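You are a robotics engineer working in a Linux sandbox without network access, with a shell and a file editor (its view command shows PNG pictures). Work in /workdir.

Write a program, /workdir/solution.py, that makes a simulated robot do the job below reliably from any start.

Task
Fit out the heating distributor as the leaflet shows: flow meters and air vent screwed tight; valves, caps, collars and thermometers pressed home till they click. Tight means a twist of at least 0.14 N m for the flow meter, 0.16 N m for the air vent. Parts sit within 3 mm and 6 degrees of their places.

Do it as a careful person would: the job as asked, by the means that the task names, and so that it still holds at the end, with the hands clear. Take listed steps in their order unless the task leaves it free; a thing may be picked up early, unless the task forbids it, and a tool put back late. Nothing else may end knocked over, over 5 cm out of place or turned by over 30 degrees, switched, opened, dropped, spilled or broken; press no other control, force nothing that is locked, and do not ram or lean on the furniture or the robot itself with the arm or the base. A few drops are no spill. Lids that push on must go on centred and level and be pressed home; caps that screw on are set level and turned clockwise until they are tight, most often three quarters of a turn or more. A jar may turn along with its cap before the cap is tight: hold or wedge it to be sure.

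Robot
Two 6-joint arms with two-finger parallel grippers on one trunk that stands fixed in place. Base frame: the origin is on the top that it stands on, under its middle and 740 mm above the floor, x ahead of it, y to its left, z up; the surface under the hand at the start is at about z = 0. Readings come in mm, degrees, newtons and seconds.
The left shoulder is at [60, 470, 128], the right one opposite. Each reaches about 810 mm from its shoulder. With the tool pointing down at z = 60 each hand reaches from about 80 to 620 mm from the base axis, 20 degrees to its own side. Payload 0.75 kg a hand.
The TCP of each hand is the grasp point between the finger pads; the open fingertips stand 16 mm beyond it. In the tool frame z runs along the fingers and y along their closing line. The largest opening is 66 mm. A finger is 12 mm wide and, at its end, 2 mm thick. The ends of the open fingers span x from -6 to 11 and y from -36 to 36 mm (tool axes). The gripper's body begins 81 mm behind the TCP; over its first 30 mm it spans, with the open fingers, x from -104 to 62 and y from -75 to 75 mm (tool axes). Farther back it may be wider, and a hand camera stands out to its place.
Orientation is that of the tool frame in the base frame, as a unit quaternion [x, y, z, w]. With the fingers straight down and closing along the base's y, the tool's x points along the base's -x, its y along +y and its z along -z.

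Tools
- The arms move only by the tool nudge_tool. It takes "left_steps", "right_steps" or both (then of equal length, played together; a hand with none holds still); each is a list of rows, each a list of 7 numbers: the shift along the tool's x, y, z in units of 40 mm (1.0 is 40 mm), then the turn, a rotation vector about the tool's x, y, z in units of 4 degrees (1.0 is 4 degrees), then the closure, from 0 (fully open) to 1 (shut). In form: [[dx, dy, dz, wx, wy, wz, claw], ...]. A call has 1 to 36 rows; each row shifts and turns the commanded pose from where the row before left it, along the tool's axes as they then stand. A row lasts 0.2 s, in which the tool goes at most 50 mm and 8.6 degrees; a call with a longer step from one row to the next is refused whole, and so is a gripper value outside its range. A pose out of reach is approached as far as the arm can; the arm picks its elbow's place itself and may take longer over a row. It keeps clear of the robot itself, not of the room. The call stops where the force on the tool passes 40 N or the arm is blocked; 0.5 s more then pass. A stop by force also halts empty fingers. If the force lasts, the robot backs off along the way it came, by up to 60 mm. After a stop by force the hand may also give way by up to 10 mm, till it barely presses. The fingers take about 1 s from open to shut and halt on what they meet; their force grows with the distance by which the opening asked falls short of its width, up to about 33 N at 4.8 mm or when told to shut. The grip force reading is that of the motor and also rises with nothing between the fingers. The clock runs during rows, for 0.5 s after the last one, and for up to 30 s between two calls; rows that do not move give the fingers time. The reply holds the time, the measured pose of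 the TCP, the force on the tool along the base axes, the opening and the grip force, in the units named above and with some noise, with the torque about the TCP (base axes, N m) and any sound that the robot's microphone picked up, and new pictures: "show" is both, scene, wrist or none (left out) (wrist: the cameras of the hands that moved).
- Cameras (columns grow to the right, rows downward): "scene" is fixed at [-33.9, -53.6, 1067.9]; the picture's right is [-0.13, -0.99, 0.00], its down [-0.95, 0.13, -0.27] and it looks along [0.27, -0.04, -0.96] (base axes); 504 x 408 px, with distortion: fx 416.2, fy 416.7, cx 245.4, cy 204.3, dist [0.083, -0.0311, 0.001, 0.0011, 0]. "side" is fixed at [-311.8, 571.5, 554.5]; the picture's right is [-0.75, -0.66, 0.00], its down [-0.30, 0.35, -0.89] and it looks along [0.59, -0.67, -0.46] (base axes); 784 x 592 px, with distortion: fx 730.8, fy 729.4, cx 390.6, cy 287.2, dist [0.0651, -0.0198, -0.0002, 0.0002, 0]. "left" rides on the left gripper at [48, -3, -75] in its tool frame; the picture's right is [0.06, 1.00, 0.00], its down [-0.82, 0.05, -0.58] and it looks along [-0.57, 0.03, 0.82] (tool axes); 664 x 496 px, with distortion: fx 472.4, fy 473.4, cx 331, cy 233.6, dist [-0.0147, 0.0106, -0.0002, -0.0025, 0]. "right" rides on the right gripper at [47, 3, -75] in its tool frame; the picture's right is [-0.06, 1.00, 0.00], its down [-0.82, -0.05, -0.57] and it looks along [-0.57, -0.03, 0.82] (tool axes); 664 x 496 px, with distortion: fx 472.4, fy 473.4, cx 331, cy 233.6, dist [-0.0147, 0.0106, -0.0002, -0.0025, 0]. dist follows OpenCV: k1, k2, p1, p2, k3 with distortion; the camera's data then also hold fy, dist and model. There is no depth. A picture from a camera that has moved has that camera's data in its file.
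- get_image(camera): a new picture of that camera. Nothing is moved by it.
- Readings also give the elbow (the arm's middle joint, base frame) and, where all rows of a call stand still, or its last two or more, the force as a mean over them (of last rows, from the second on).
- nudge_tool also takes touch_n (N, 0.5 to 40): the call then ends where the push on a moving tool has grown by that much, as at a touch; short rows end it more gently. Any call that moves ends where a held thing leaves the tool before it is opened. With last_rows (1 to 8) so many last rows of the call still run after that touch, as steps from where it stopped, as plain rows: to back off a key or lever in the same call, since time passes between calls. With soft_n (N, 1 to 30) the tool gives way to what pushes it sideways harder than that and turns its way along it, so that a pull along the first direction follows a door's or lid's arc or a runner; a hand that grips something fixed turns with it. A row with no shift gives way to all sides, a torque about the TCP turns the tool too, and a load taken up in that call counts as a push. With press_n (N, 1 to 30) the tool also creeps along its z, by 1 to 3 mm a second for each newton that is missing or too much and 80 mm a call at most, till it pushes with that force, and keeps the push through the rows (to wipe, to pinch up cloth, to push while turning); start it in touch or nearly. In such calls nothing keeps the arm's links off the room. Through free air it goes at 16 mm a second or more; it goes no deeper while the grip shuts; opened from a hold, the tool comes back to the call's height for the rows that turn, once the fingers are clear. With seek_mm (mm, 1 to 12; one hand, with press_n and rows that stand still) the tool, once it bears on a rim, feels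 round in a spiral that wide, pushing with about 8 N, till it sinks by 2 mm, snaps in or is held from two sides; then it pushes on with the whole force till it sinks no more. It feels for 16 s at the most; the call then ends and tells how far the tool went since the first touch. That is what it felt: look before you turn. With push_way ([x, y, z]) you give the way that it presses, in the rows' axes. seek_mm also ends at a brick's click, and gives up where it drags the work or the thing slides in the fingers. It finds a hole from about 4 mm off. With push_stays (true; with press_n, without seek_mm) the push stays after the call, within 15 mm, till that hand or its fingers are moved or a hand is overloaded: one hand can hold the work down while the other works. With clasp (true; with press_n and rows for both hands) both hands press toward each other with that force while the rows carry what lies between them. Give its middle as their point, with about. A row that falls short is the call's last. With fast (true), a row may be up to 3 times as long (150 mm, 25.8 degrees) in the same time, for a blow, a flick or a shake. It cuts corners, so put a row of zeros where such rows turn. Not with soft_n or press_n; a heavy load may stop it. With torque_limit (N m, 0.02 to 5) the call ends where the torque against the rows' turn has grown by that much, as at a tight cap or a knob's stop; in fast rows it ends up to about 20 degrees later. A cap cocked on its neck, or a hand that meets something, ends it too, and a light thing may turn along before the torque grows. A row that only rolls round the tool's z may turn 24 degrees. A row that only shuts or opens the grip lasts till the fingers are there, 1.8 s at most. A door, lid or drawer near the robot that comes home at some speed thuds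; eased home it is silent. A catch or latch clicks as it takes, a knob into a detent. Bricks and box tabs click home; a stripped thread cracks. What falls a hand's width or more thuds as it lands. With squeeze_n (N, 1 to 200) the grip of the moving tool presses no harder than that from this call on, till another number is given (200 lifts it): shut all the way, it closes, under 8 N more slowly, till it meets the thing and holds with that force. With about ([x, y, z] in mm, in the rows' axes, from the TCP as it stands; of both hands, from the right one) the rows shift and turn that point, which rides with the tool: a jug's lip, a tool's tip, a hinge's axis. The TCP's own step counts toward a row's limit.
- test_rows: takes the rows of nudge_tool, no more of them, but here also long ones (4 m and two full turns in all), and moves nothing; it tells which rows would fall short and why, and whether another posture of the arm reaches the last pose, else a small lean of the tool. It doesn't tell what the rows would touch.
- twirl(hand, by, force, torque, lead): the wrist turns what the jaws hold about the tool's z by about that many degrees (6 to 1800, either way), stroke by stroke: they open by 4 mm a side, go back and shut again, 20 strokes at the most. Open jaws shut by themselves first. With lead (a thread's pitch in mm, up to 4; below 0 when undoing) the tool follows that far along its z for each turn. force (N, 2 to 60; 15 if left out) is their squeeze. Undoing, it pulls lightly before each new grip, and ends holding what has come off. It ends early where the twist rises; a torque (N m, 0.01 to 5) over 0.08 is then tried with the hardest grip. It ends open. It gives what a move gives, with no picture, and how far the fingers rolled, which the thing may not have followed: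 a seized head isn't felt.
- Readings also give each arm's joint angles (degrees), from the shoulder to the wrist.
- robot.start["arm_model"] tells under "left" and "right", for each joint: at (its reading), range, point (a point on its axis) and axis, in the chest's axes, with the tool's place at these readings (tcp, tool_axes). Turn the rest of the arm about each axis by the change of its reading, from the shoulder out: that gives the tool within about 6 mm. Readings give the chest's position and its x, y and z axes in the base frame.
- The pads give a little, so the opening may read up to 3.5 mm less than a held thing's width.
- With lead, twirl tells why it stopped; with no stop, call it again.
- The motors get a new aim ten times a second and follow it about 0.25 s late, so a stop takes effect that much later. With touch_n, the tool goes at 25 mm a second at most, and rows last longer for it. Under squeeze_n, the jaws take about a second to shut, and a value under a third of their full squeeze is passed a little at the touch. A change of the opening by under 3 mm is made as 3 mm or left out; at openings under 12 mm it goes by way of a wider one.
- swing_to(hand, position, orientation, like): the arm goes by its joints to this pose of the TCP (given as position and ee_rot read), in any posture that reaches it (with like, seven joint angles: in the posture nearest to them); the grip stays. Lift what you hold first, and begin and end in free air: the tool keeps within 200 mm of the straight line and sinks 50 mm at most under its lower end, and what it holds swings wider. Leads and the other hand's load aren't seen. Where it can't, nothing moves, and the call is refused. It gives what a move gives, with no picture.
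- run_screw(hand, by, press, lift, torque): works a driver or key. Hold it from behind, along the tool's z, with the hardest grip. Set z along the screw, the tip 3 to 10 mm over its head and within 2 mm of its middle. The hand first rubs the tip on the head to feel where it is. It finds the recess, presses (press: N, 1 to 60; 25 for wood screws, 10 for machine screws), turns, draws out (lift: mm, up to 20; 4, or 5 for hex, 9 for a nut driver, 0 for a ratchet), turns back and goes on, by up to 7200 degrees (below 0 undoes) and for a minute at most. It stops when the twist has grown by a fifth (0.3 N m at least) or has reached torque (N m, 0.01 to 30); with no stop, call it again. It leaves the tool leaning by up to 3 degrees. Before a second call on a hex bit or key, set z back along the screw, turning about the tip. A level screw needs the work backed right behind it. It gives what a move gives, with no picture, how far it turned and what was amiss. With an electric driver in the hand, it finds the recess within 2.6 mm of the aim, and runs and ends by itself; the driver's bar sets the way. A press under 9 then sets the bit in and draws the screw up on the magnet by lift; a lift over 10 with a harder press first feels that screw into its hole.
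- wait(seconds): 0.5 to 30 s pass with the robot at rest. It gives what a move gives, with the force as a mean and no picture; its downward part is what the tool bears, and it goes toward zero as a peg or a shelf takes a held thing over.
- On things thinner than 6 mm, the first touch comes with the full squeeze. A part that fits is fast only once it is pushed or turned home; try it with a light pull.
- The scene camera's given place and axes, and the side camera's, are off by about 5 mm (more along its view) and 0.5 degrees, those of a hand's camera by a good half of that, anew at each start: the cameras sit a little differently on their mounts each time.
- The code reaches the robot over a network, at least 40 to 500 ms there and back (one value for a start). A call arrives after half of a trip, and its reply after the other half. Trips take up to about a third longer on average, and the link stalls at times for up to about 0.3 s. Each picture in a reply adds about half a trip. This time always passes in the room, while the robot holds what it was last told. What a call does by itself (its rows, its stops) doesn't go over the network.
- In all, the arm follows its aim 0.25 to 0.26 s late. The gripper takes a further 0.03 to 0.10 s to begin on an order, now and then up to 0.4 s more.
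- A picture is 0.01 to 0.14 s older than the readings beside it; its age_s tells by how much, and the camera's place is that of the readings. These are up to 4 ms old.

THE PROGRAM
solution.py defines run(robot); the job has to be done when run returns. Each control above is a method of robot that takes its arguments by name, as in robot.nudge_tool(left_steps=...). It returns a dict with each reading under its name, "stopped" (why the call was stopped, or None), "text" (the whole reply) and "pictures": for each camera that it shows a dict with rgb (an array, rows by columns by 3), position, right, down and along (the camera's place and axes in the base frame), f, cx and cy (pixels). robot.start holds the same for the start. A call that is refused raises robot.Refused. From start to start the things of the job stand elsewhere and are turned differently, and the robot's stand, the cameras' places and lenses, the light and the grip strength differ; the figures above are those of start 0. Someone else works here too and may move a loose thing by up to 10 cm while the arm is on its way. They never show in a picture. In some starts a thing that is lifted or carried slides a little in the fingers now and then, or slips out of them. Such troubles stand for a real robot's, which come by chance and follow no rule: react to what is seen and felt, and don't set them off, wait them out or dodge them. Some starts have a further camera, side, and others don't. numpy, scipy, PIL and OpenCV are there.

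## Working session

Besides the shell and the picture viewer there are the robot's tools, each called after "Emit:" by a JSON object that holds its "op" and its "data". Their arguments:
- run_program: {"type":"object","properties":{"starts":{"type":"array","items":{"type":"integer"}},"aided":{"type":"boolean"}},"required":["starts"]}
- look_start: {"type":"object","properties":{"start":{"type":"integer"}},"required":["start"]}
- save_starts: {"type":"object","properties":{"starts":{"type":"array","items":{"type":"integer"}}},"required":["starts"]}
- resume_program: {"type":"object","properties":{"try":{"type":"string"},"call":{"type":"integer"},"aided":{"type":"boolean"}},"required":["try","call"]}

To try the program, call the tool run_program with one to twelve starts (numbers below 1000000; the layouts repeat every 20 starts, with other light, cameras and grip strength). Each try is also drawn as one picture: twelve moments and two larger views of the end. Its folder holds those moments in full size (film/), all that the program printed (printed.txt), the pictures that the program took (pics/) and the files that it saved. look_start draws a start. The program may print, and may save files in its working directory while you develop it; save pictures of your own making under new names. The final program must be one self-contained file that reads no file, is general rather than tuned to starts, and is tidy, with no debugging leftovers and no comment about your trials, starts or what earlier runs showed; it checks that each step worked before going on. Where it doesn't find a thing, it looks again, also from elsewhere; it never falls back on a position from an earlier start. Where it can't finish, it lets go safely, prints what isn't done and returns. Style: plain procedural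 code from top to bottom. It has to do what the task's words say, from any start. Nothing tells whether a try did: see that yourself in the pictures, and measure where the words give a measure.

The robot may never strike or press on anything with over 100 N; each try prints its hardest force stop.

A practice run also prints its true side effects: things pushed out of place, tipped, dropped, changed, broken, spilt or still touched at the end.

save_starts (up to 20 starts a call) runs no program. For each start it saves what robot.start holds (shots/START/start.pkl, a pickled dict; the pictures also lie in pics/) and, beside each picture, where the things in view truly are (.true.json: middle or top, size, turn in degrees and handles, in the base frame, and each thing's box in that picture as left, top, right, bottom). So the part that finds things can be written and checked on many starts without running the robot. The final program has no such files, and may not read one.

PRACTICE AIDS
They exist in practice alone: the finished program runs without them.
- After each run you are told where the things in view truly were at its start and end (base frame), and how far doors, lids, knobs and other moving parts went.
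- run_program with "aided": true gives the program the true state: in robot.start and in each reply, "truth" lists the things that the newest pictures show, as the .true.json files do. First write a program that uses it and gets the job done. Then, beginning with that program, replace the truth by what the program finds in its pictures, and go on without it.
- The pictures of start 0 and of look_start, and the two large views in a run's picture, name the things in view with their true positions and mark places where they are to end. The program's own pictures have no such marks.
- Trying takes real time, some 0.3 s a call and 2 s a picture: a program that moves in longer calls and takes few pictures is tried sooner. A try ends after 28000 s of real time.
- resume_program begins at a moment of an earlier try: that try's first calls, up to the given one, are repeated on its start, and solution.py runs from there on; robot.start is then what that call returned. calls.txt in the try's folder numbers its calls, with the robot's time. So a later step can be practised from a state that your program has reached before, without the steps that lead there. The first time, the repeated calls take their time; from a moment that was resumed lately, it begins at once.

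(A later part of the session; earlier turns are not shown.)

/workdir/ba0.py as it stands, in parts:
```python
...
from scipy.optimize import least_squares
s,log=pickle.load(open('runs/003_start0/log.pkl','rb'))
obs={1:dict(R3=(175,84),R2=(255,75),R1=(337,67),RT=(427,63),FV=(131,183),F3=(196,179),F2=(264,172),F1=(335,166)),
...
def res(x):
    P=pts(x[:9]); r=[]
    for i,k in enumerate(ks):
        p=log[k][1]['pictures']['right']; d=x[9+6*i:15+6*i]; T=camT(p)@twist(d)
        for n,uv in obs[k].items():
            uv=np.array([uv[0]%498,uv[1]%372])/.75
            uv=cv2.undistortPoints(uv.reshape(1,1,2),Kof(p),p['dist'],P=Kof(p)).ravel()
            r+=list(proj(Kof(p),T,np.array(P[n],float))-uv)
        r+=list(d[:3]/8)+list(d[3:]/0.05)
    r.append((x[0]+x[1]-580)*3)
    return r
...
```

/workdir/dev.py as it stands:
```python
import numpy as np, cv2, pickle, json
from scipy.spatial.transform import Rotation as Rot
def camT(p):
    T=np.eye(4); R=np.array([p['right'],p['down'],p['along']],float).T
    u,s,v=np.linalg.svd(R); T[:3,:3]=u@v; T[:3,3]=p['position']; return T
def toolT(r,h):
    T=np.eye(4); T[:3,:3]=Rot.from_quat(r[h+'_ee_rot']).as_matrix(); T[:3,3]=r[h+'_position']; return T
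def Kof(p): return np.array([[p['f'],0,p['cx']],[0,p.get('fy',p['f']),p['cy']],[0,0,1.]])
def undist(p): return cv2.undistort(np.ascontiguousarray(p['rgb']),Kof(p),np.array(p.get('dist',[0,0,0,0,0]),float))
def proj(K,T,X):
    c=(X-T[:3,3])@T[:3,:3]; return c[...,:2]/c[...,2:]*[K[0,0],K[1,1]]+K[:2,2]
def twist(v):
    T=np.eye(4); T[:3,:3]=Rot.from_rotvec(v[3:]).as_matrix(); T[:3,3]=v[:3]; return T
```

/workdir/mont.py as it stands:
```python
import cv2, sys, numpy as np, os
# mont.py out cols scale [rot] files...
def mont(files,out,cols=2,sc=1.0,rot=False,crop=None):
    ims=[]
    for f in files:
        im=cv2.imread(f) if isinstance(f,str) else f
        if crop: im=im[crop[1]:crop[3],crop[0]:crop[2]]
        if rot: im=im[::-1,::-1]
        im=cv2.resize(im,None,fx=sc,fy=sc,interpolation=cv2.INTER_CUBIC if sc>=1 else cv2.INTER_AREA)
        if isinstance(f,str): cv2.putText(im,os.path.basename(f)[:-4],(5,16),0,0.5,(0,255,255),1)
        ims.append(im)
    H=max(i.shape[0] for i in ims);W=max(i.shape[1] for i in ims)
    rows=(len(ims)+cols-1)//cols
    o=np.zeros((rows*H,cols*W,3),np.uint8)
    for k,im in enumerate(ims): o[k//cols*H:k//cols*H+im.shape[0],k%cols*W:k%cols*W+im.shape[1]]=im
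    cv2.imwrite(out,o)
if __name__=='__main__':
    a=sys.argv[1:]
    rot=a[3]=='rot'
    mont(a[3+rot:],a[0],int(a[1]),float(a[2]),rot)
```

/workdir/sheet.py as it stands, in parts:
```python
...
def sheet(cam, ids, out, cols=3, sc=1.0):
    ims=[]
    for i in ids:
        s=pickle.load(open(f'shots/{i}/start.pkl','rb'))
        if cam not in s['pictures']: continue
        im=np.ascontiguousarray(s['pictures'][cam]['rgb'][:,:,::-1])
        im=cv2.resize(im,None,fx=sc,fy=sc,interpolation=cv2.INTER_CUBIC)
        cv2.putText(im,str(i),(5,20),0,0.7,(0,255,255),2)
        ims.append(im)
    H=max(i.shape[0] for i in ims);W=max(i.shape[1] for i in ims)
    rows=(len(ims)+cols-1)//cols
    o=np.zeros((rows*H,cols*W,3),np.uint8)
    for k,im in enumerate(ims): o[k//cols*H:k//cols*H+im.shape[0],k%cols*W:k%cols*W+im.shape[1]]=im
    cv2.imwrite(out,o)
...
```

```bash
cd /workdir; python3 - <<'E'
from dev import *
from mont import mont
ims=[]
for i in range(20):
    s=pickle.load(open(f'shots/{i}/start.pkl','rb'))
    im=np.ascontiguousarray(s['pictures']['right' if i%2==0 else 'left']['rgb'][:340,:,::-1]); cv2.putText(im,str(i),(5,330),0,0.9,(0,255,255),2); ims.append(im)
    print(i,[(round(p['f'],1),round(p['cx'],1),round(p['cy'],1),p['dist'][0]) for c,p in s['pictures'].items() if c in('left','right')], (np.linalg.inv(toolT(s,'left'))@camT(s['pictures']['left']))[:3,3].round(1),(np.linalg.inv(toolT(s,'right'))@camT(s['pictures']['right']))[:3,3].round(1))
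mont(ims,'v/a.png',4,0.75)
E
```

```text
0 [(472.4, 331.0, 233.6, np.float64(-0.0147)), (472.4, 331.0, 233.6, np.float64(-0.0147))] [ 47.8  -3.  -75.7] [ 47.4   3.1 -75.5]
1 [(472.4, 331.0, 233.6, np.float64(-0.0147)), (472.4, 331.0, 233.6, np.float64(-0.0147))] [ 48.1  -3.  -75.4] [ 47.5   3.5 -75.5]
2 [(472.4, 331.0, 233.6, np.float64(-0.0147)), (472.4, 331.0, 233.6, np.float64(-0.0147))] [ 47.3  -3.  -75.6] [ 47.7   3.  -75.5]
3 [(472.4, 331.0, 233.6, np.float64(-0.0147)), (472.4, 331.0, 233.6, np.float64(-0.0147))] [ 48.   -2.9 -75.4] [ 47.4   3.  -75.3]
4 [(472.4, 331.0, 233.6, np.float64(-0.0147)), (472.4, 331.0, 233.6, np.float64(-0.0147))] [ 47.4  -2.9 -75.4] [ 47.7   2.9 -75.5]
5 [(472.4, 331.0, 233.6, np.float64(-0.0147)), (472.4, 331.0, 233.6, np.float64(-0.0147))] [ 47.1  -3.3 -75.3] [ 47.6   3.  -75.4]
6 [(472.4, 331.0, 233.6, np.float64(-0.0147)), (472.4, 331.0, 233.6, np.float64(-0.0147))] [ 47.   -3.2 -75.8] [ 47.8   3.4 -75.3]
7 [(472.4, 331.0, 233.6, np.float64(-0.0147)), (472.4, 331.0, 233.6, np.float64(-0.0147))] [ 47.7  -2.6 -75.7] [ 47.2   2.7 -75.3]
8 [(472.4, 331.0, 233.6, np.float64(-0.0147)), (472.4, 331.0, 233.6, np.float64(-0.0147))] [ 47.6  -3.4 -75.3] [ 48.    3.2 -75.7]
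9 [(472.4, 331.0, 233.6, np.float64(-0.0147)), (472.4, 331.0, 233.6, np.float64(-0.0147))] [ 47.2  -3.3 -75.6] [ 47.7   2.9 -75.8]
10 [(472.4, 331.0, 233.6, np.float64(-0.0147)), (472.4, 331.0, 233.6, np.float64(-0.0147))] [ 47.5  -3.1 -75.4] [ 48.2   3.  -75.3]
11 [(472.4, 331.0, 233.6, np.float64(-0.0147)), (472.4, 331.0, 233.6, np.float64(-0.0147))] [ 47.2  -2.4 -75.2] [ 47.7   2.9 -75.6]
12 [(472.4, 331.0, 233.6, np.float64(-0.0147)), (472.4, 331.0, 233.6, np.float64(-0.0147))] [ 47.8  -2.8 -75.6] [ 47.6   2.9 -75.6]
13 [(472.4, 331.0, 233.6, np.float64(-0.0147)), (472.4, 331.0, 233.6, np.float64(-0.0147))] [ 47.4  -2.8 -75.5] [ 47.5   2.9 -75.3]
14 [(472.4, 331.0, 233.6, np.float64(-0.0147)), (472.4, 331.0, 233.6, np.float64(-0.0147))] [ 47.6  -3.3 -75.3] [ 48.2   2.8 -75.5]
15 [(472.4, 331.0, 233.6, np.float64(-0.0147)), (472.4, 331.0, 233.6, np.float64(-0.0147))] [ 47.7  -2.4 -75.3] [ 47.5   3.1 -75.6]
16 [(472.4, 331.0, 233.6, np.float64(-0.0147)), (472.4, 331.0, 233.6, np.float64(-0.0147))] [ 47.4  -3.1 -75.6] [ 47.8   3.1 -75.6]
17 [(472.4, 331.0, 233.6, np.float64(-0.0147)), (472.4, 331.0, 233.6, np.float64(-0.0147))] [ 47.3  -3.3 -75.5] [ 47.8   2.9 -75.6]
18 [(472.4, 331.0, 233.6, np.float64(-0.0147)), (472.4, 331.0, 233.6, np.float64(-0.0147))] [ 47.5  -3.  -75.6] [ 47.9   2.9 -75.4]
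19 [(472.4, 331.0, 233.6, np.float64(-0.0147)), (472.4, 331.0, 233.6, np.float64(-0.0147))] [ 48.3  -3.1 -75. ] [ 47.4   3.3 -75.6]
```

View /workdir/v/a.png

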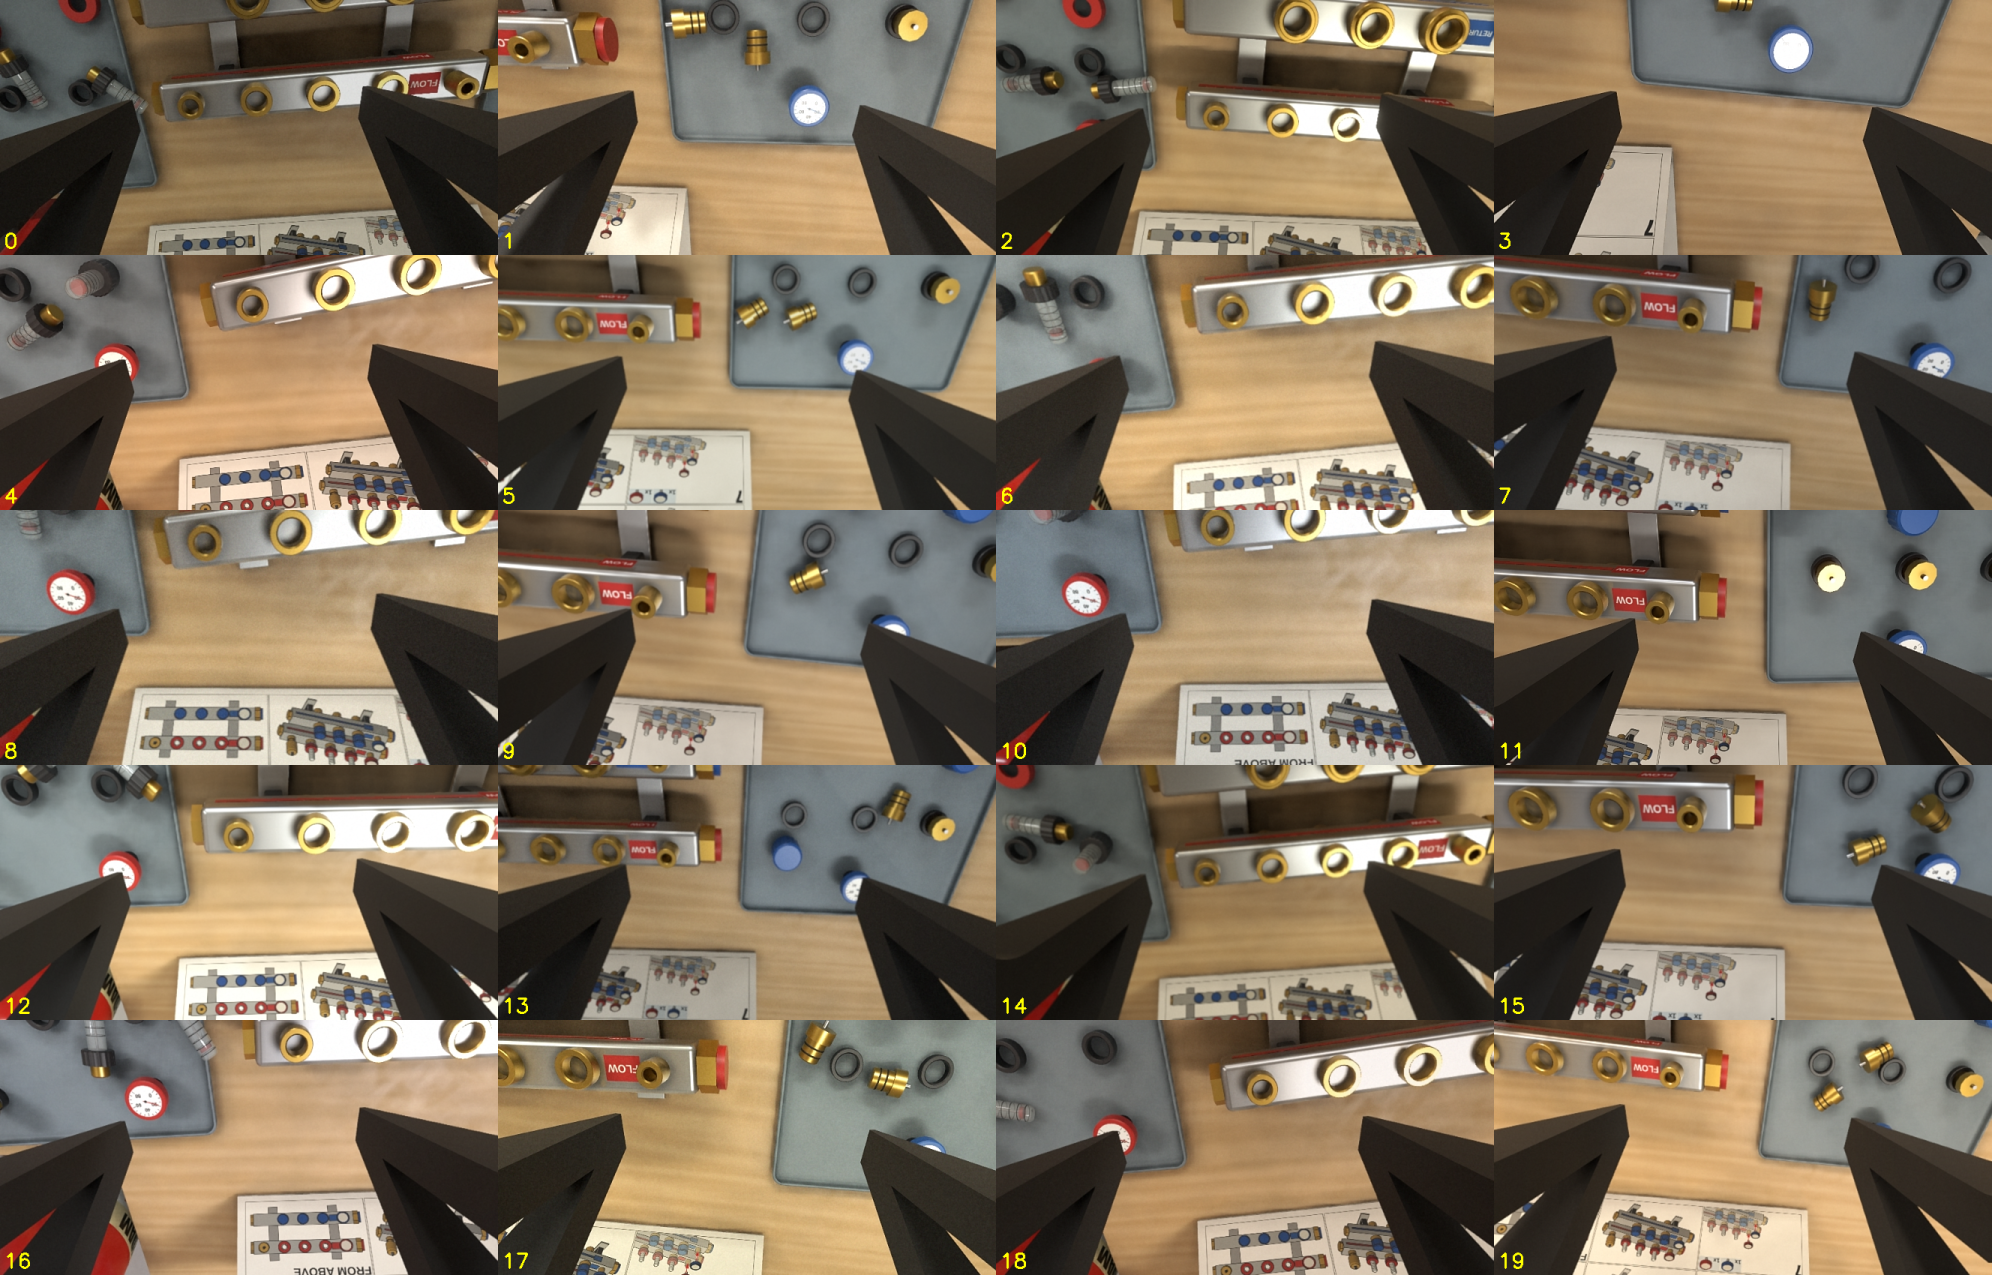

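```bash
cd /workdir; cat >> dev.py <<'E'

def features(rgb):
    f=np.log(cv2.GaussianBlur(rgb.astype(np.float32),(0,0),0.7)+14)
    return np.dstack([f.mean(2),1.3*((f[...,0]+f[...,1])/2-f[...,2]),1.3*(f[...,0]-f[...,1])])
def sample(img,uv):
    sh=uv.shape[:-1]; u=uv.reshape(-1,2).astype(np.float32); n=len(u); pad=(-n)%256
    u=np.vstack([u,np.zeros((pad,2),np.float32)]).reshape(-1,256,2)
    o=cv2.remap(img,u,None,cv2.INTER_LINEAR,borderMode=cv2.BORDER_REPLICATE)
    return o.reshape((-1,)+img.shape[2:])[:n].reshape(sh+img.shape[2:])
def hidden(X,eye,cyl,shrink=0.3):
    # cyl rows x,y,z0,z1,r
    d=(eye-X)[:,None]; o=X[:,None,:2]-cyl[:,:2]
    a=(d[...,:2]**2).sum(-1)+1e-9; b=(o*d[...,:2]).sum(-1); c=(o**2).sum(-1)-(cyl[:,4]-shrink)**2
    q=np.sqrt(np.maximum(b*b-a*c,0)); dz=d[...,2]+1e-9
    t0=(cyl[:,2]+shrink-X[:,None,2])/dz; t1=(cyl[:,3]-shrink-X[:,None,2])/dz
    lo=np.maximum(np.maximum((-b-q)/a,np.minimum(t0,t1)),0); hi=np.minimum(np.minimum((-b+q)/a,np.maximum(t0,t1)),1)
    return (hi>lo).any(1)
def match(feat,uv,n,sigma):
    R=int(np.ceil(2.5*sigma))+1; s=np.arange(-R-1,R+2); t=n[:,::-1]*[1,-1]
    prof=sum(sample(feat,uv[:,None]+s[:,None]*n[:,None]+k*t[:,None]) for k in(-1.5,0,1.5))/3
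    g=np.linalg.norm(prof[:,2:]-prof[:,:-2],axis=2)
    m=g[:,1:-1]; pk=(m>=g[:,:-2])&(m>g[:,2:])
    st=m*m/(m*m+0.12**2)*(0.7+0.3*m/(m+0.3))
    sc=pk*st*np.exp(-s[2:-2]**2/(2*sigma**2)); k=sc.argmax(1); i=np.arange(len(k))
    a,b,c=g[i,k],g[i,k+1],g[i,k+2]
    return s[2:-2][k]+0.5*(a-c)/np.minimum(a-2*b+c,-1e-6)*pk[i,k], (pk*st)[i,k]
def fingermask(rgbs):
    m=np.max([cv2.GaussianBlur(r.max(2),(0,0),1.5) for r in rgbs],0)
    return m
E
cat > ba1.py <<'E'
from dev import *
from mont import mont
s,log=pickle.load(open('runs/003_start0/log.pkl','rb'))
G=dict(half=39.5,y2=-1.6,pitch=55,yt=107.5,yv=-110.5,zb=72,
 Rz=88.4,Rr=12.8,Ri=9.3,Rsz=84,Rsr=16,Rbr=16, Fz=84,Fr=13,Fi=8.2,Fbr=13, Vz=84,Vr=11,Vi=6.5,Vbr=11,Tz=94,Tr=9.5,Ti=4.7,Tbr=9.5,
 ly0=69,ly1=96,lx=10,lfy0=69,lfy1=96)
A=np.linspace(0,2*np.pi,40,endpoint=False); U=np.c_[np.cos(A),np.sin(A),0*A]; V=np.c_[-np.sin(A),np.cos(A),0*A]
def model(g,eye):
    cyl=[];cir=[]
    for k in(1,0,-1):
        y=g['y2']+k*g['pitch'];x=g['half']
        cyl+=[(-x,y,g['zb'],g['Rsz'],g['Rsr']),(-x,y,g['Rsz'],g['Rz'],g['Rr']),(x,y,g['zb'],g['Fz'],g['Fr'])]
        cir+=[(-x,y,g['Rz'],g['Rr']),(-x,y,g['Rz'],g['Ri']),(-x,y,g['Rsz'],g['Rsr']),(-x,y,g['zb'],g['Rsr']),(x,y,g['Fz'],g['Fr']),(x,y,g['Fz'],g['Fi']),(x,y,g['zb'],g['Fr'])]
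    for x,y,t in[(-g['half'],g['yt'],'T'),(g['half'],g['yt'],'T'),(g['half'],g['yv'],'V')]:
        cyl+=[(x,y,g['zb'],g[t+'z'],g[t+'r'])]; cir+=[(x,y,g[t+'z'],g[t+'r']),(x,y,g[t+'z'],g[t+'i']),(x,y,g['zb'],g[t+'r'])]
    cyl=np.array(cyl);cir=np.array(cir)
    X=[(cir[:,None,:3]+cir[:,None,3:]*U).reshape(-1,3)];T=[np.tile(V,(len(cir),1))]
    for x,y,z0,z1,r in cyl:
        d=eye[:2]-[x,y];D=np.linalg.norm(d);a=np.arctan2(d[1],d[0]);b=np.arccos(min(1,r/D))
        for e in(a+b,a-b):
            z=np.linspace(z0,z1,6)[1:-1]; X.append(np.c_[0*z+x+r*np.cos(e),0*z+y+r*np.sin(e),z]);T.append(np.tile([0,0,1.],(4,1)))
    for x,y0,y1 in[(-g['half'],g['ly0'],g['ly1']),(g['half'],g['lfy0'],g['lfy1'])]:
        c=np.array([[x-g['lx'],y0],[x+g['lx'],y0],[x+g['lx'],y1],[x-g['lx'],y1]]);c=np.c_[c,[g['zb']]*4]
        for a,b in zip(c,np.roll(c,1,0)):
            X.append(a+np.linspace(0,1,12)[1:-1,None]*(b-a));T.append(np.tile((b-a)/np.linalg.norm(b-a),(10,1)))
    return np.vstack(X),np.vstack(T),cyl
M=np.eye(4);M[:3,3]=[290,-45,0]
b0=pickle.load(open('ba0.pkl','rb'))
views=[]
fm={h:cv2.dilate((np.max([cv2.GaussianBlur(undist(r['pictures'][h]).max(2),(0,0),1.5) for hh,r in log if hh==h and h in r['pictures']],0)<95).astype(np.uint8),np.ones((9,9))) for h in('left','right')}
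for k,(h,r) in enumerate(log):
    if h not in r['pictures']: continue
    p=r['pictures'][h]; im=undist(p)
    views.append(dict(k=k,h=h,im=im,f=features(im),K=Kof(p),T=np.linalg.inv(M)@b0.get(k,camT(p)),T0=np.linalg.inv(M)@camT(p),ok=k in b0))
def edges(v,g):
    X,T,cyl=model(g,v['T'][:3,3]); uv=proj(v['K'],v['T'],X); t=proj(v['K'],v['T'],X+0.1*T)-uv; n=t[:,::-1]*[1,-1]/np.linalg.norm(t,axis=1)[:,None]
    ok=~hidden(X,v['T'][:3,3],cyl)&(uv>5).all(1)&(uv<[659,491]).all(1)&(sample(fm[v['h']].astype(np.float32),uv)<.5)
    return X,uv,n,ok
def solve(vs,keys,sig):
    N=len(keys)+6*len(vs);H=np.zeros((N,N));b=np.zeros(N);tot=[]
    for i,v in enumerate(vs):
        X,uv,n,ok=edges(v,G);r,w=match(v['f'],uv[ok],n[ok],sig);w=w/(1+(r/(0.6*sig))**2);tot.append(w.mean())
        J=np.zeros((ok.sum(),N))
        for j,kk in enumerate(keys):
            X2=model({**G,kk:G[kk]+.01},v['T'][:3,3])[0];J[:,j]=((proj(v['K'],v['T'],X2[ok])-uv[ok])*n[ok]).sum(1)/.01
        for j in range(6):
            d=np.zeros(6);d[j]=1e-4;J[:,len(keys)+6*i+j]=((proj(v['K'],v['T']@twist(d),X[ok])-uv[ok])*n[ok]).sum(1)/1e-4
        H+=J.T@(J*w[:,None]);b+=J.T@(w*r)
    d=np.linalg.solve(H+np.eye(N)*.05,b)
    for j,kk in enumerate(keys):G[kk]+=d[j]
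    for i,v in enumerate(vs):v['T']=v['T']@twist(d[len(keys)+6*i:][:6])
    return np.round(tot,2)
def draw(v):
    X,uv,n,ok=edges(v,G);im=cv2.resize(v['im'][:,:,::-1],None,fx=2,fy=2,interpolation=cv2.INTER_CUBIC)
    for u in uv[ok]:cv2.circle(im,tuple(((u*2+.5)*16).astype(int)),16,(0,255,0),-1,cv2.LINE_AA,4)
    return im[:600]
if __name__=='__main__':
    keys=[k for k in G if k not in('pitch','Tz','y2') and 'br' not in k]
    vs=[v for v in views if v['ok']]
    for sig in[4,4,3,3,3,2,2,2,2,1.5,1.5,1.5,1.5]: t=solve(vs,keys,sig)
    print(t,{k:round(v,2) for k,v in G.items()})
    mont([draw(v) for v in vs if v['k'] in(2,3,7,11)],'v/a.png',2,0.75)
    pickle.dump((G,{v['k']:v['T'] for v in vs}),open('ba1.pkl','wb'))
E
python3 ba1.py
```

```text
[0.61 0.61 0.61 0.61 0.63 0.62 0.5  0.64 0.44 0.41 0.61] {'half': np.float64(39.19), 'y2': -1.6, 'pitch': 55, 'yt': np.float64(108.37), 'yv': np.float64(-111.51), 'zb': np.float64(73.6), 'Rz': np.float64(89.17), 'Rr': np.float64(12.8), 'Ri': np.float64(9.2), 'Rsz': np.float64(86.05), 'Rsr': np.float64(15.38), 'Rbr': 16, 'Fz': np.float64(84.28), 'Fr': np.float64(13.06), 'Fi': np.float64(8.33), 'Fbr': 13, 'Vz': np.float64(84.06), 'Vr': np.float64(10.6), 'Vi': np.float64(6.32), 'Vbr': 11, 'Tz': 94, 'Tr': np.float64(8.62), 'Ti': np.float64(3.85), 'Tbr': 9.5, 'ly0': np.float64(70.87), 'ly1': np.float64(95.78), 'lx': np.float64(8.55), 'lfy0': np.float64(70.8), 'lfy1': np.float64(95.66)}
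```

View /workdir/v/a.png

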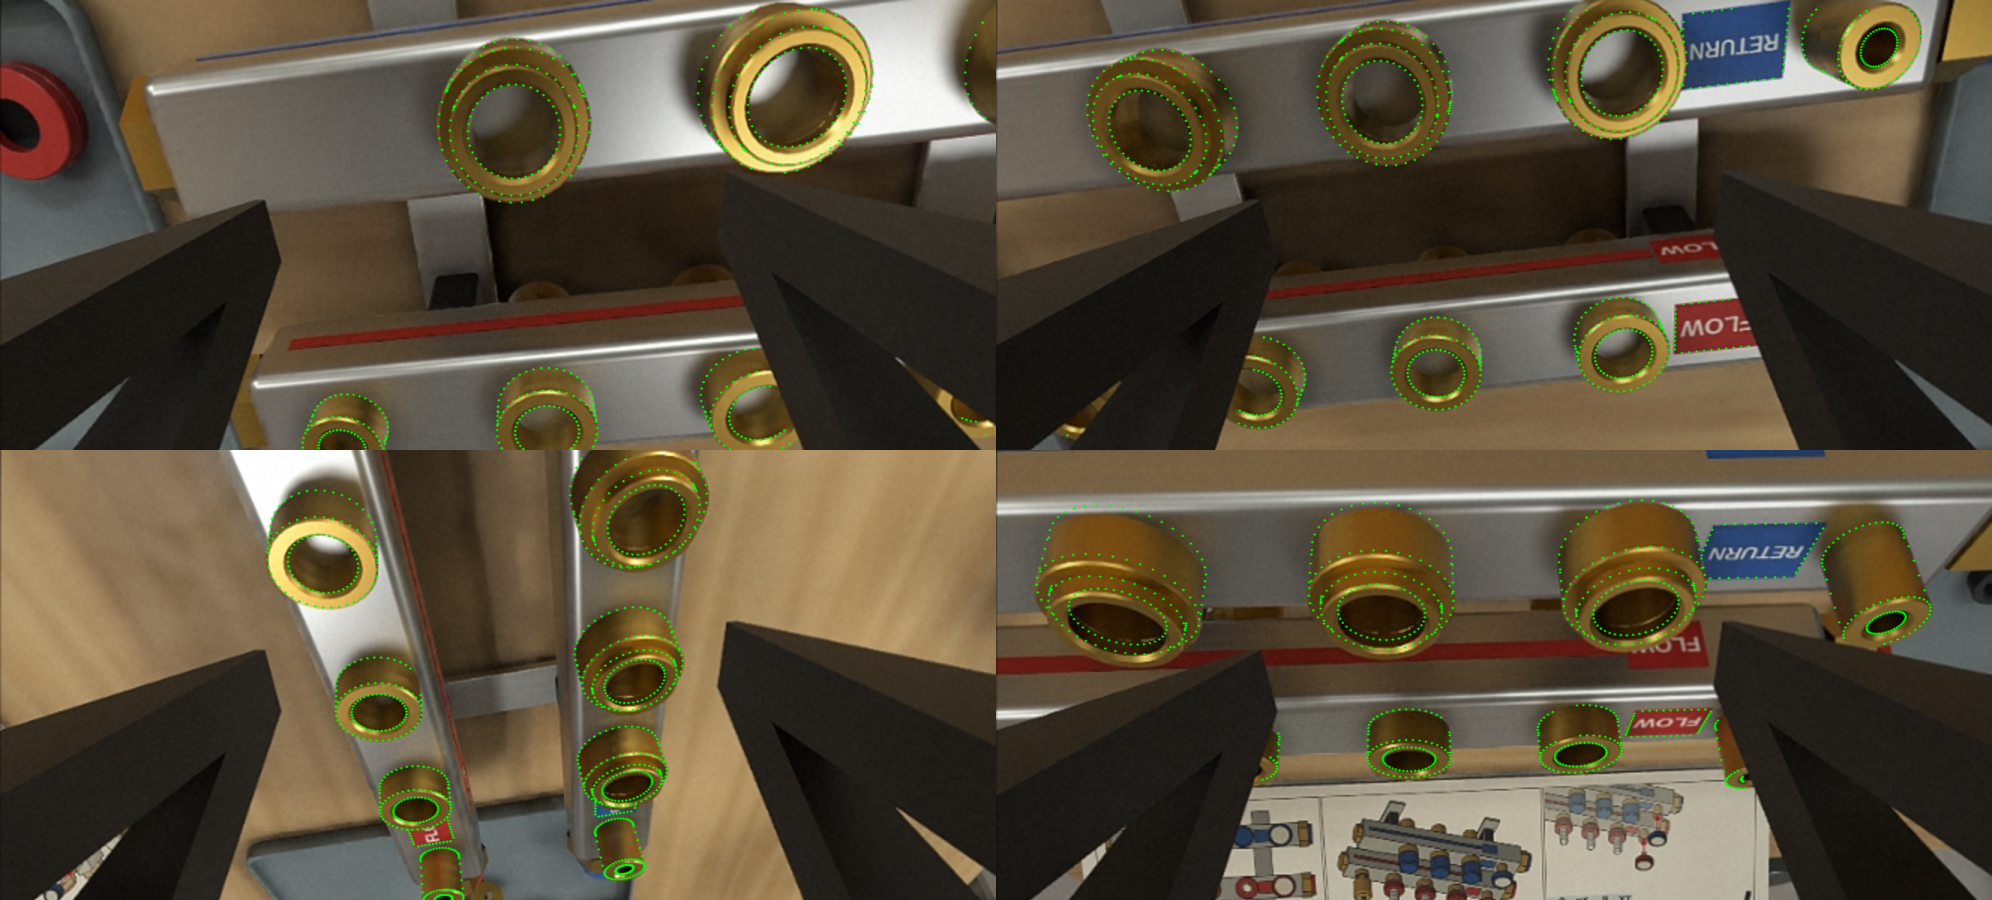

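```bash
cd /workdir; cat >> dev.py <<'E'

JI=[0,1,3,4,5,6]
def armmodel(s,h):
    m=s['arm_model'][h]; C=np.eye(4); C[:3,:3]=np.array(s['chest axes']).T; C[:3,3]=s['chest position']
    T=np.eye(4);u,_,v=np.linalg.svd(np.array(m['tool_axes']).T);T[:3,:3]=u@v;T[:3,3]=m['tcp']
    ax=np.array(m['axis'])[JI];ax/=np.linalg.norm(ax,axis=1)[:,None]
    return dict(q0=np.radians(np.array(m['at'])[JI]),pt=np.array(m['point'])[JI]+[0,0,128],ax=ax,T=twist([0,0,128,0,0,0])@T,lim=np.radians(np.array(m['range'])[JI]))
def fk(m,q):
    T=np.eye(4);P=[];A=[]
    for p,a,d in zip(m['pt'],m['ax'],q-m['q0']):
        P.append(T[:3,:3]@p+T[:3,3]);A.append(T[:3,:3]@a)
        S=np.eye(4);S[:3,:3]=Rot.from_rotvec(a*d).as_matrix();S[:3,3]=p-S[:3,:3]@p;T=T@S
    T=T@m['T'];P=np.array(P);A=np.array(A)
    return T,np.vstack([np.cross(A,T[:3,3]-P).T,A.T])
def perr(T,G): return np.r_[G[:3,3]-T[:3,3],Rot.from_matrix(G[:3,:3]@T[:3,:3].T).as_rotvec()]
def ik(m,G,q):
    for _ in range(30):
        T,J=fk(m,q);d=np.linalg.solve(J,perr(T,G));q=q+d/max(1,abs(d).max()/.3)
    return q
def joints(r,h): return np.radians(np.array(r[h+'_joint angles'])[JI])
E
python3 - <<'E'
from dev import *
np.set_printoptions(suppress=True,linewidth=200,precision=2)
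s,log=pickle.load(open('runs/003_start0/log.pkl','rb'))
DOWN=np.diag([-1.,1,-1])
def ori(yaw,tilt): return Rot.from_euler('ZY',[yaw,-tilt],degrees=True).as_matrix()@DOWN
tg=[]
def go(h,p,R):
    T=np.eye(4);T[:3,:3]=R;T[:3,3]=p;tg.append(T)
def look(h,pt,d,yaw,tilt):
    R=ori(yaw,tilt); c=R@np.array([48,0,-75.]); a=R@np.array([-0.45,0,0.89]); go(h,np.array(pt)-a*d-c,R)
go('left',[250,330,200],DOWN)
M=np.array([290,-45,80.])
for dy,d,yaw,tilt in [(0,260,0,0),(-60,180,0,0),(30,180,0,0),(0,260,30,0),(0,250,60,0),(0,250,90,0),(0,230,90,20),(0,240,45,25),(0,220,0,30),(-60,200,0,35),(50,200,10,35),(0,250,0,-20),(-50,250,-40,0),(0,250,45,-15)]: look('right',M+[0,dy,0],d,yaw,tilt)
go('right',[280,-300,200],DOWN)
for dy,d,yaw,tilt in [(50,260,0,0),(90,180,0,0),(20,180,0,0),(0,260,-30,0),(0,250,-60,0),(0,250,-90,0),(0,230,-90,20),(0,240,-45,25),(30,220,0,30),(90,200,0,35),(80,250,0,-20),(80,250,40,0)]: look('left',M+[0,dy,0],d,yaw,tilt)
go('left',[250,330,200],DOWN)
m={h:armmodel(s,h) for h in('left','right')};C={h:toolT(s,h) for h in m};prev=s
for (h,r),G in zip(log,tg):
    C[h]=C[h]@np.linalg.inv(toolT(prev,h))@G
    q=joints(r,h);T,J=fk(m[h],q);qm=ik(m[h],toolT(r,h),q);qc=ik(m[h],C[h],q)
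    J[:3]/=1000
    tau=J.T@np.r_[r[h+'_mean force'],r[h+'_moment']]
    print(h[0],'fkerr',np.degrees(qm-q).round(1),'dq',np.degrees(q-joints(prev,h)).round(0),'cmd-meas',np.degrees(qc-qm),'tau',tau)
    prev=r
E
```

```text
l fkerr [ 0.   0.   0.   0.  -0.   0.1] dq [-14. -30.  43.   0. -13. -14.] cmd-meas [-0.22 -0.18 -0.07  0.02  0.09 -0.22] tau [ 0.17 -0.19 -3.3   0.03 -1.56 -0.  ]
r fkerr [ 0.  -0.  -0.  -0.1  0.  -0. ] dq [ 9.  3.  3.  0. -8.  9.] cmd-meas [ 0.12  0.43  0.81  0.12 -0.58  0.14] tau [-0.05 -2.22 -2.13 -0.05 -0.39 -0.05]
r fkerr [-0.   0.  -0.  -0.1 -0.  -0. ] dq [ -7.  -6.  27.   0. -19.  -7.] cmd-meas [-0.06 -1.3   0.32  0.13  0.01 -0.08] tau [ 0.24 -0.36 -5.08  0.06 -3.33  0.01]
r fkerr [-0.   0.1 -0.1  0.   0.1  0. ] dq [  5.  13. -25.  -0.   9.   5.] cmd-meas [ 0.11  0.65 -0.59  0.16  0.14 -0.  ] tau [-0.08  2.15  5.67  0.07  3.73 -0.03]
r fkerr [ 0.  0. -0. -0.  0.  0.] dq [  0. -11.   8.   0.   6. -30.] cmd-meas [-0.1  -1.4   0.41  0.21  0.2  -0.54] tau [-0.02 -0.86 -5.39  0.07 -4.19  0.03]
r fkerr [-0.  -0.1  0.1 -0.  -0.1  0. ] dq [ -5.  -4.   5.   0.  -2. -36.] cmd-meas [-0.07 -1.19  0.14  0.01  0.05 -0.27] tau [ 0.21 -0.49 -4.87  0.02 -3.33  0.02]
r fkerr [ 0.1  0.  -0.  -0.1  0.   0. ] dq [ -4.  -0.  -2.  -0.   0. -34.] cmd-meas [-0.22  0.8  -0.58  0.16  0.18 -0.4 ] tau [0.19 1.69 5.38 0.15 3.21 0.03]
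r fkerr [ 0.   0.  -0.1  0.   0.1 -0.1] dq [ -9. -11.  29.  15. -30. -14.] cmd-meas [-0.08 -1.03  0.26  0.17 -0.14 -0.12] tau [-0.37 -0.14 -4.46  0.26 -2.71 -0.03]
r fkerr [ 0.  -0.   0.  -0.   0.1 -0.1] dq [ 24. -11.  12. -29. -11.  80.] cmd-meas [ 0.06 -0.63  0.02  0.24  0.44  0.04] tau [ 0.35 -0.07 -4.23 -0.27 -2.9  -0.01]
r fkerr [ 0.  -0.   0.  -0.   0.   0.1] dq [ 14.  24. -24. -16.  23.  60.] cmd-meas [-0.07  0.64 -0.62  0.31  0.2  -0.11] tau [-1.63  1.01  4.51  0.67  2.63 -0.02]
r fkerr [ 0.   0.  -0.1 -0.   0.1  0. ] dq [ 0. -6. 16. -6. -6.  7.] cmd-meas [-0.31 -1.39  0.69  0.   -0.67  0.12] tau [ 1.95  0.17 -4.18 -0.49 -2.66 -0.02]
r fkerr [ 0.   0.1 -0.  -0.1  0.1  0.1] dq [ -0.   9. -16.   0.  -2. -11.] cmd-meas [-0.18  0.67 -0.73  0.45 -0.31 -0.66] tau [-1.57  0.74  4.45  0.69  3.14  0.03]
r fkerr [ 0.  -0.2  0.3  0.1 -0.2 -0. ] dq [-30.  23. -61.  57.  54. -26.] cmd-meas [-0.25 -0.05  0.83  0.01 -0.5  -0.15] tau [ 1.34  2.23  4.42 -0.14  4.33  0.01]
r fkerr [-0.1  0.  -0.  -0.  -0.   0. ] dq [ 10. -19.  35. -19. -25.  42.] cmd-meas [ 0.14 -1.54  0.49 -0.09 -0.21  0.41] tau [-0.25 -0.98 -5.65 -0.04 -4.16 -0.04]
r fkerr [-0.   0.1 -0.1 -0.   0.1 -0.1] dq [ -5.  13. -27.   5.  26. -88.] cmd-meas [-0.06  0.8  -0.66 -0.05  0.37 -0.34] tau [0.6  2.78 5.51 0.03 4.28 0.04]
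r fkerr [ 0.  -0.1  0.1 -0.1  0.1  0.1] dq [-24. -47.  75.  -5. -39.  18.] cmd-meas [ 0.29 -0.54 -0.03 -0.48  0.23  0.53] tau [ 0.17 -0.51 -4.23  0.12 -2.48 -0.03]
l fkerr [ 0.  -0.1  0.1 -0.  -0.1  0. ] dq [ 34.  54. -74.  -0.  21.  34.] cmd-meas [-0.06  0.8  -1.01  0.41  0.47 -0.07] tau [-0.22  2.19  4.79 -0.17  3.58  0.  ]
l fkerr [ 0.1  0.  -0.1 -0.1  0.1  0.1] dq [ -5.  -6.  26.   0. -19.  -5.] cmd-meas [-0.35 -1.4   0.11  0.77 -0.13 -0.62] tau [ 0.25 -0.51 -4.99  0.   -3.62  0.03]
l fkerr [ 0.  -0.1  0.  -0.1 -0.1 -0. ] dq [  3.  13. -28.   1.  11.   2.] cmd-meas [-0.    0.06  0.34  0.43 -0.22  0.18] tau [-0.    2.56  5.18 -0.13  4.06 -0.02]
l fkerr [-0.   0.1 -0.2  0.1  0.1 -0. ] dq [  3.  -0. -11.  -0.  13. -27.] cmd-meas [-0.12 -0.4   1.07  0.43 -0.67 -0.2 ] tau [-0.17  2.88  4.54 -0.06  3.71  0.04]
l fkerr [ 0.  -0.1  0.2 -0.  -0.1  0.1] dq [ -4.  -3.  11.   0.  -6. -34.] cmd-meas [-0.33 -2.01  0.81  0.35 -0.58 -0.31] tau [ 0.15 -2.17 -5.89  0.05 -4.97  0.03]
l fkerr [-0.  -0.1  0.   0.1 -0.  -0. ] dq [ -4.  -1.  -3.  -0.   1. -34.] cmd-meas [-0.23 -1.32  0.29  0.38 -0.34 -0.18] tau [0.3  3.08 2.77 0.04 0.98 0.05]
l fkerr [-0.  -0.   0.1  0.  -0.   0.1] dq [ -6. -21.  45.  12. -40. -10.] cmd-meas [-0.18 -1.42  0.46  0.44 -0.38 -0.11] tau [-0.14  0.14 -3.94  0.21 -2.68 -0.02]
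l fkerr [ 0.  -0.  -0.   0.1 -0.  -0.1] dq [ 20.  -7.  11. -28.  -9.  75.] cmd-meas [-0.21 -0.9  -0.07  0.56  0.19 -0.45] tau [ 0.38  0.08 -3.87 -0.18 -2.9   0.03]
l fkerr [ 0.   0.1 -0.1 -0.1  0.1 -0. ] dq [ 10.  19. -24. -14.  25.  52.] cmd-meas [-0.1   0.33 -0.55  0.35 -0.03  0.2 ] tau [-1.91  1.04  4.21  0.5   2.82 -0.01]
l fkerr [-0.   0.  -0.1  0.   0.1  0. ] dq [ 0. -7. 21. -6. -9.  8.] cmd-meas [-0.2  -1.54  0.31  0.13 -0.5  -0.19] tau [ 1.8   0.55 -3.71 -0.36 -2.74 -0.01]
l fkerr [-0.  -0.1  0.2 -0.  -0.1 -0. ] dq [-31.  23. -68.  57.  50. -33.] cmd-meas [-0.23  0.09  0.55  0.42 -0.3  -0.17] tau [ 1.17  1.26  2.8  -0.01  3.19 -0.01]
l fkerr [ 0.  -0.1  0.1  0.1 -0.1 -0. ] dq [ 13.  -5.  14. -20. -16.  43.] cmd-meas [-0.06 -0.32 -0.3   0.19  0.01  0.12] tau [-0.17  1.46  1.8   0.01  1.28 -0.06]
l fkerr [ 0.   0.  -0.  -0.   0.1  0.1] dq [-33. -59.  81.   0. -23. -73.] cmd-meas [-0.16 -0.46  0.22 -0.05  0.08 -0.04] tau [ 0.14 -0.26 -3.52  0.04 -2.    0.02]
```

```bash
cd /workdir; cat > solution.py <<'E'
import numpy as np, pickle
from scipy.spatial.transform import Rotation as Rot
def run(robot):
    log=[]
    def n(rows,h='right',**kw):
        r=robot.nudge_tool(**{h+'_steps':[list(map(float,x)) for x in rows]},show='none',**kw); r.pop('pictures',None); log.append((h,rows,kw,r)); return r
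    Z=[0,0,0,0,0,0,0]
    n([[-58/40/6,20/40/6,120/40/6,0,0,0,0]]*6+[Z]*2)
    for _ in range(3): n([Z]*2)
    for ax in (2,0,1):
        for sg in (-1,1):
            for k in range(10):
                r=list(Z); r[ax]=sg*2/40; n([r])
    for ax in (2,0,1):
        for sg in (-1,1,1,-1):
            r=list(Z); r[ax]=sg*5/40; n([r]*4); n([Z]*2)
    for ax in (3,4,5):
        for sg in (-1,1):
            for k in range(4):
                r=list(Z); r[ax]=sg*0.5/4; n([r])
    s=dict(robot.start); s.pop('pictures')
    pickle.dump((s,log),open('log.pkl','wb'))
E
```

```text
(no output)
```

Emit:
{"op": "run_program", "data": {"starts": [0]}}

```text
start 0: the program ran to its end; ended at 136 s after 112 calls; force stops 0; side effects: none; picture: runs/004_start0/film.png
truly, at the start (base frame, mm): heating distributor middle [290.0, -45.0, 47.0], turned -90.0 degrees; valve insert middle [338.0, 341.0, 21.0], turned -90.0 degrees; valve cap middle [268.0, 341.0, 18.0], turned -90.0 degrees; flow meter middle [329.0, -246.0, 19.0], turned -121.0 degrees; locking collar middle [247.0, -262.0, 10.0], turned 167.0 degrees; valve insert middle [324.0, 228.0, 16.0], turned 68.0 degrees; valve cap middle [296.0, 277.0, 18.0], turned 148.0 degrees; flow meter middle [311.0, -340.0, 16.0], turned -42.0 degrees; locking collar middle [260.0, -365.0, 10.0], turned -90.0 degrees; valve insert middle [240.0, 289.0, 16.0], turned 19.0 degrees; valve cap middle [240.0, 176.0, 18.0], turned 161.0 degrees; flow meter middle [330.0, -443.0, 37.0], turned -90.0 degrees; locking collar middle [260.0, -443.0, 10.0], turned -90.0 degrees; air vent middle [400.0, -443.0, 37.0], turned -90.0 degrees; red thermometer middle [400.0, -287.0, 23.0], turned -90.0 degrees;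 blue thermometer middle [407.0, 263.0, 23.0], turned -90.0 degrees
truly, at the end (base frame, mm): heating distributor middle [290.0, -45.0, 47.0], turned -90.0 degrees; valve insert middle [338.0, 341.0, 21.0], turned -90.0 degrees; valve cap middle [268.0, 341.0, 18.0], turned -90.0 degrees; flow meter middle [329.0, -246.0, 19.0], turned -121.0 degrees; locking collar middle [247.0, -262.0, 10.0], turned 167.0 degrees; valve insert middle [324.0, 228.0, 16.0], turned 68.0 degrees; valve cap middle [296.0, 277.0, 18.0], turned 148.0 degrees; flow meter middle [311.0, -340.0, 16.0], turned -42.0 degrees; locking collar middle [260.0, -365.0, 10.0], turned -90.0 degrees; valve insert middle [240.0, 289.0, 16.0], turned 19.0 degrees; valve cap middle [240.0, 176.0, 18.0], turned 161.0 degrees; flow meter middle [330.0, -443.0, 37.0], turned -90.0 degrees; locking collar middle [260.0, -443.0, 10.0], turned -90.0 degrees; air vent middle [400.0, -443.0, 37.0], turned -90.0 degrees; red thermometer middle [400.0, -287.0, 23.0], turned -90.0 degrees; blue thermometer middle [407.0, 263.0, 23.0], turned -90.0 degrees
```

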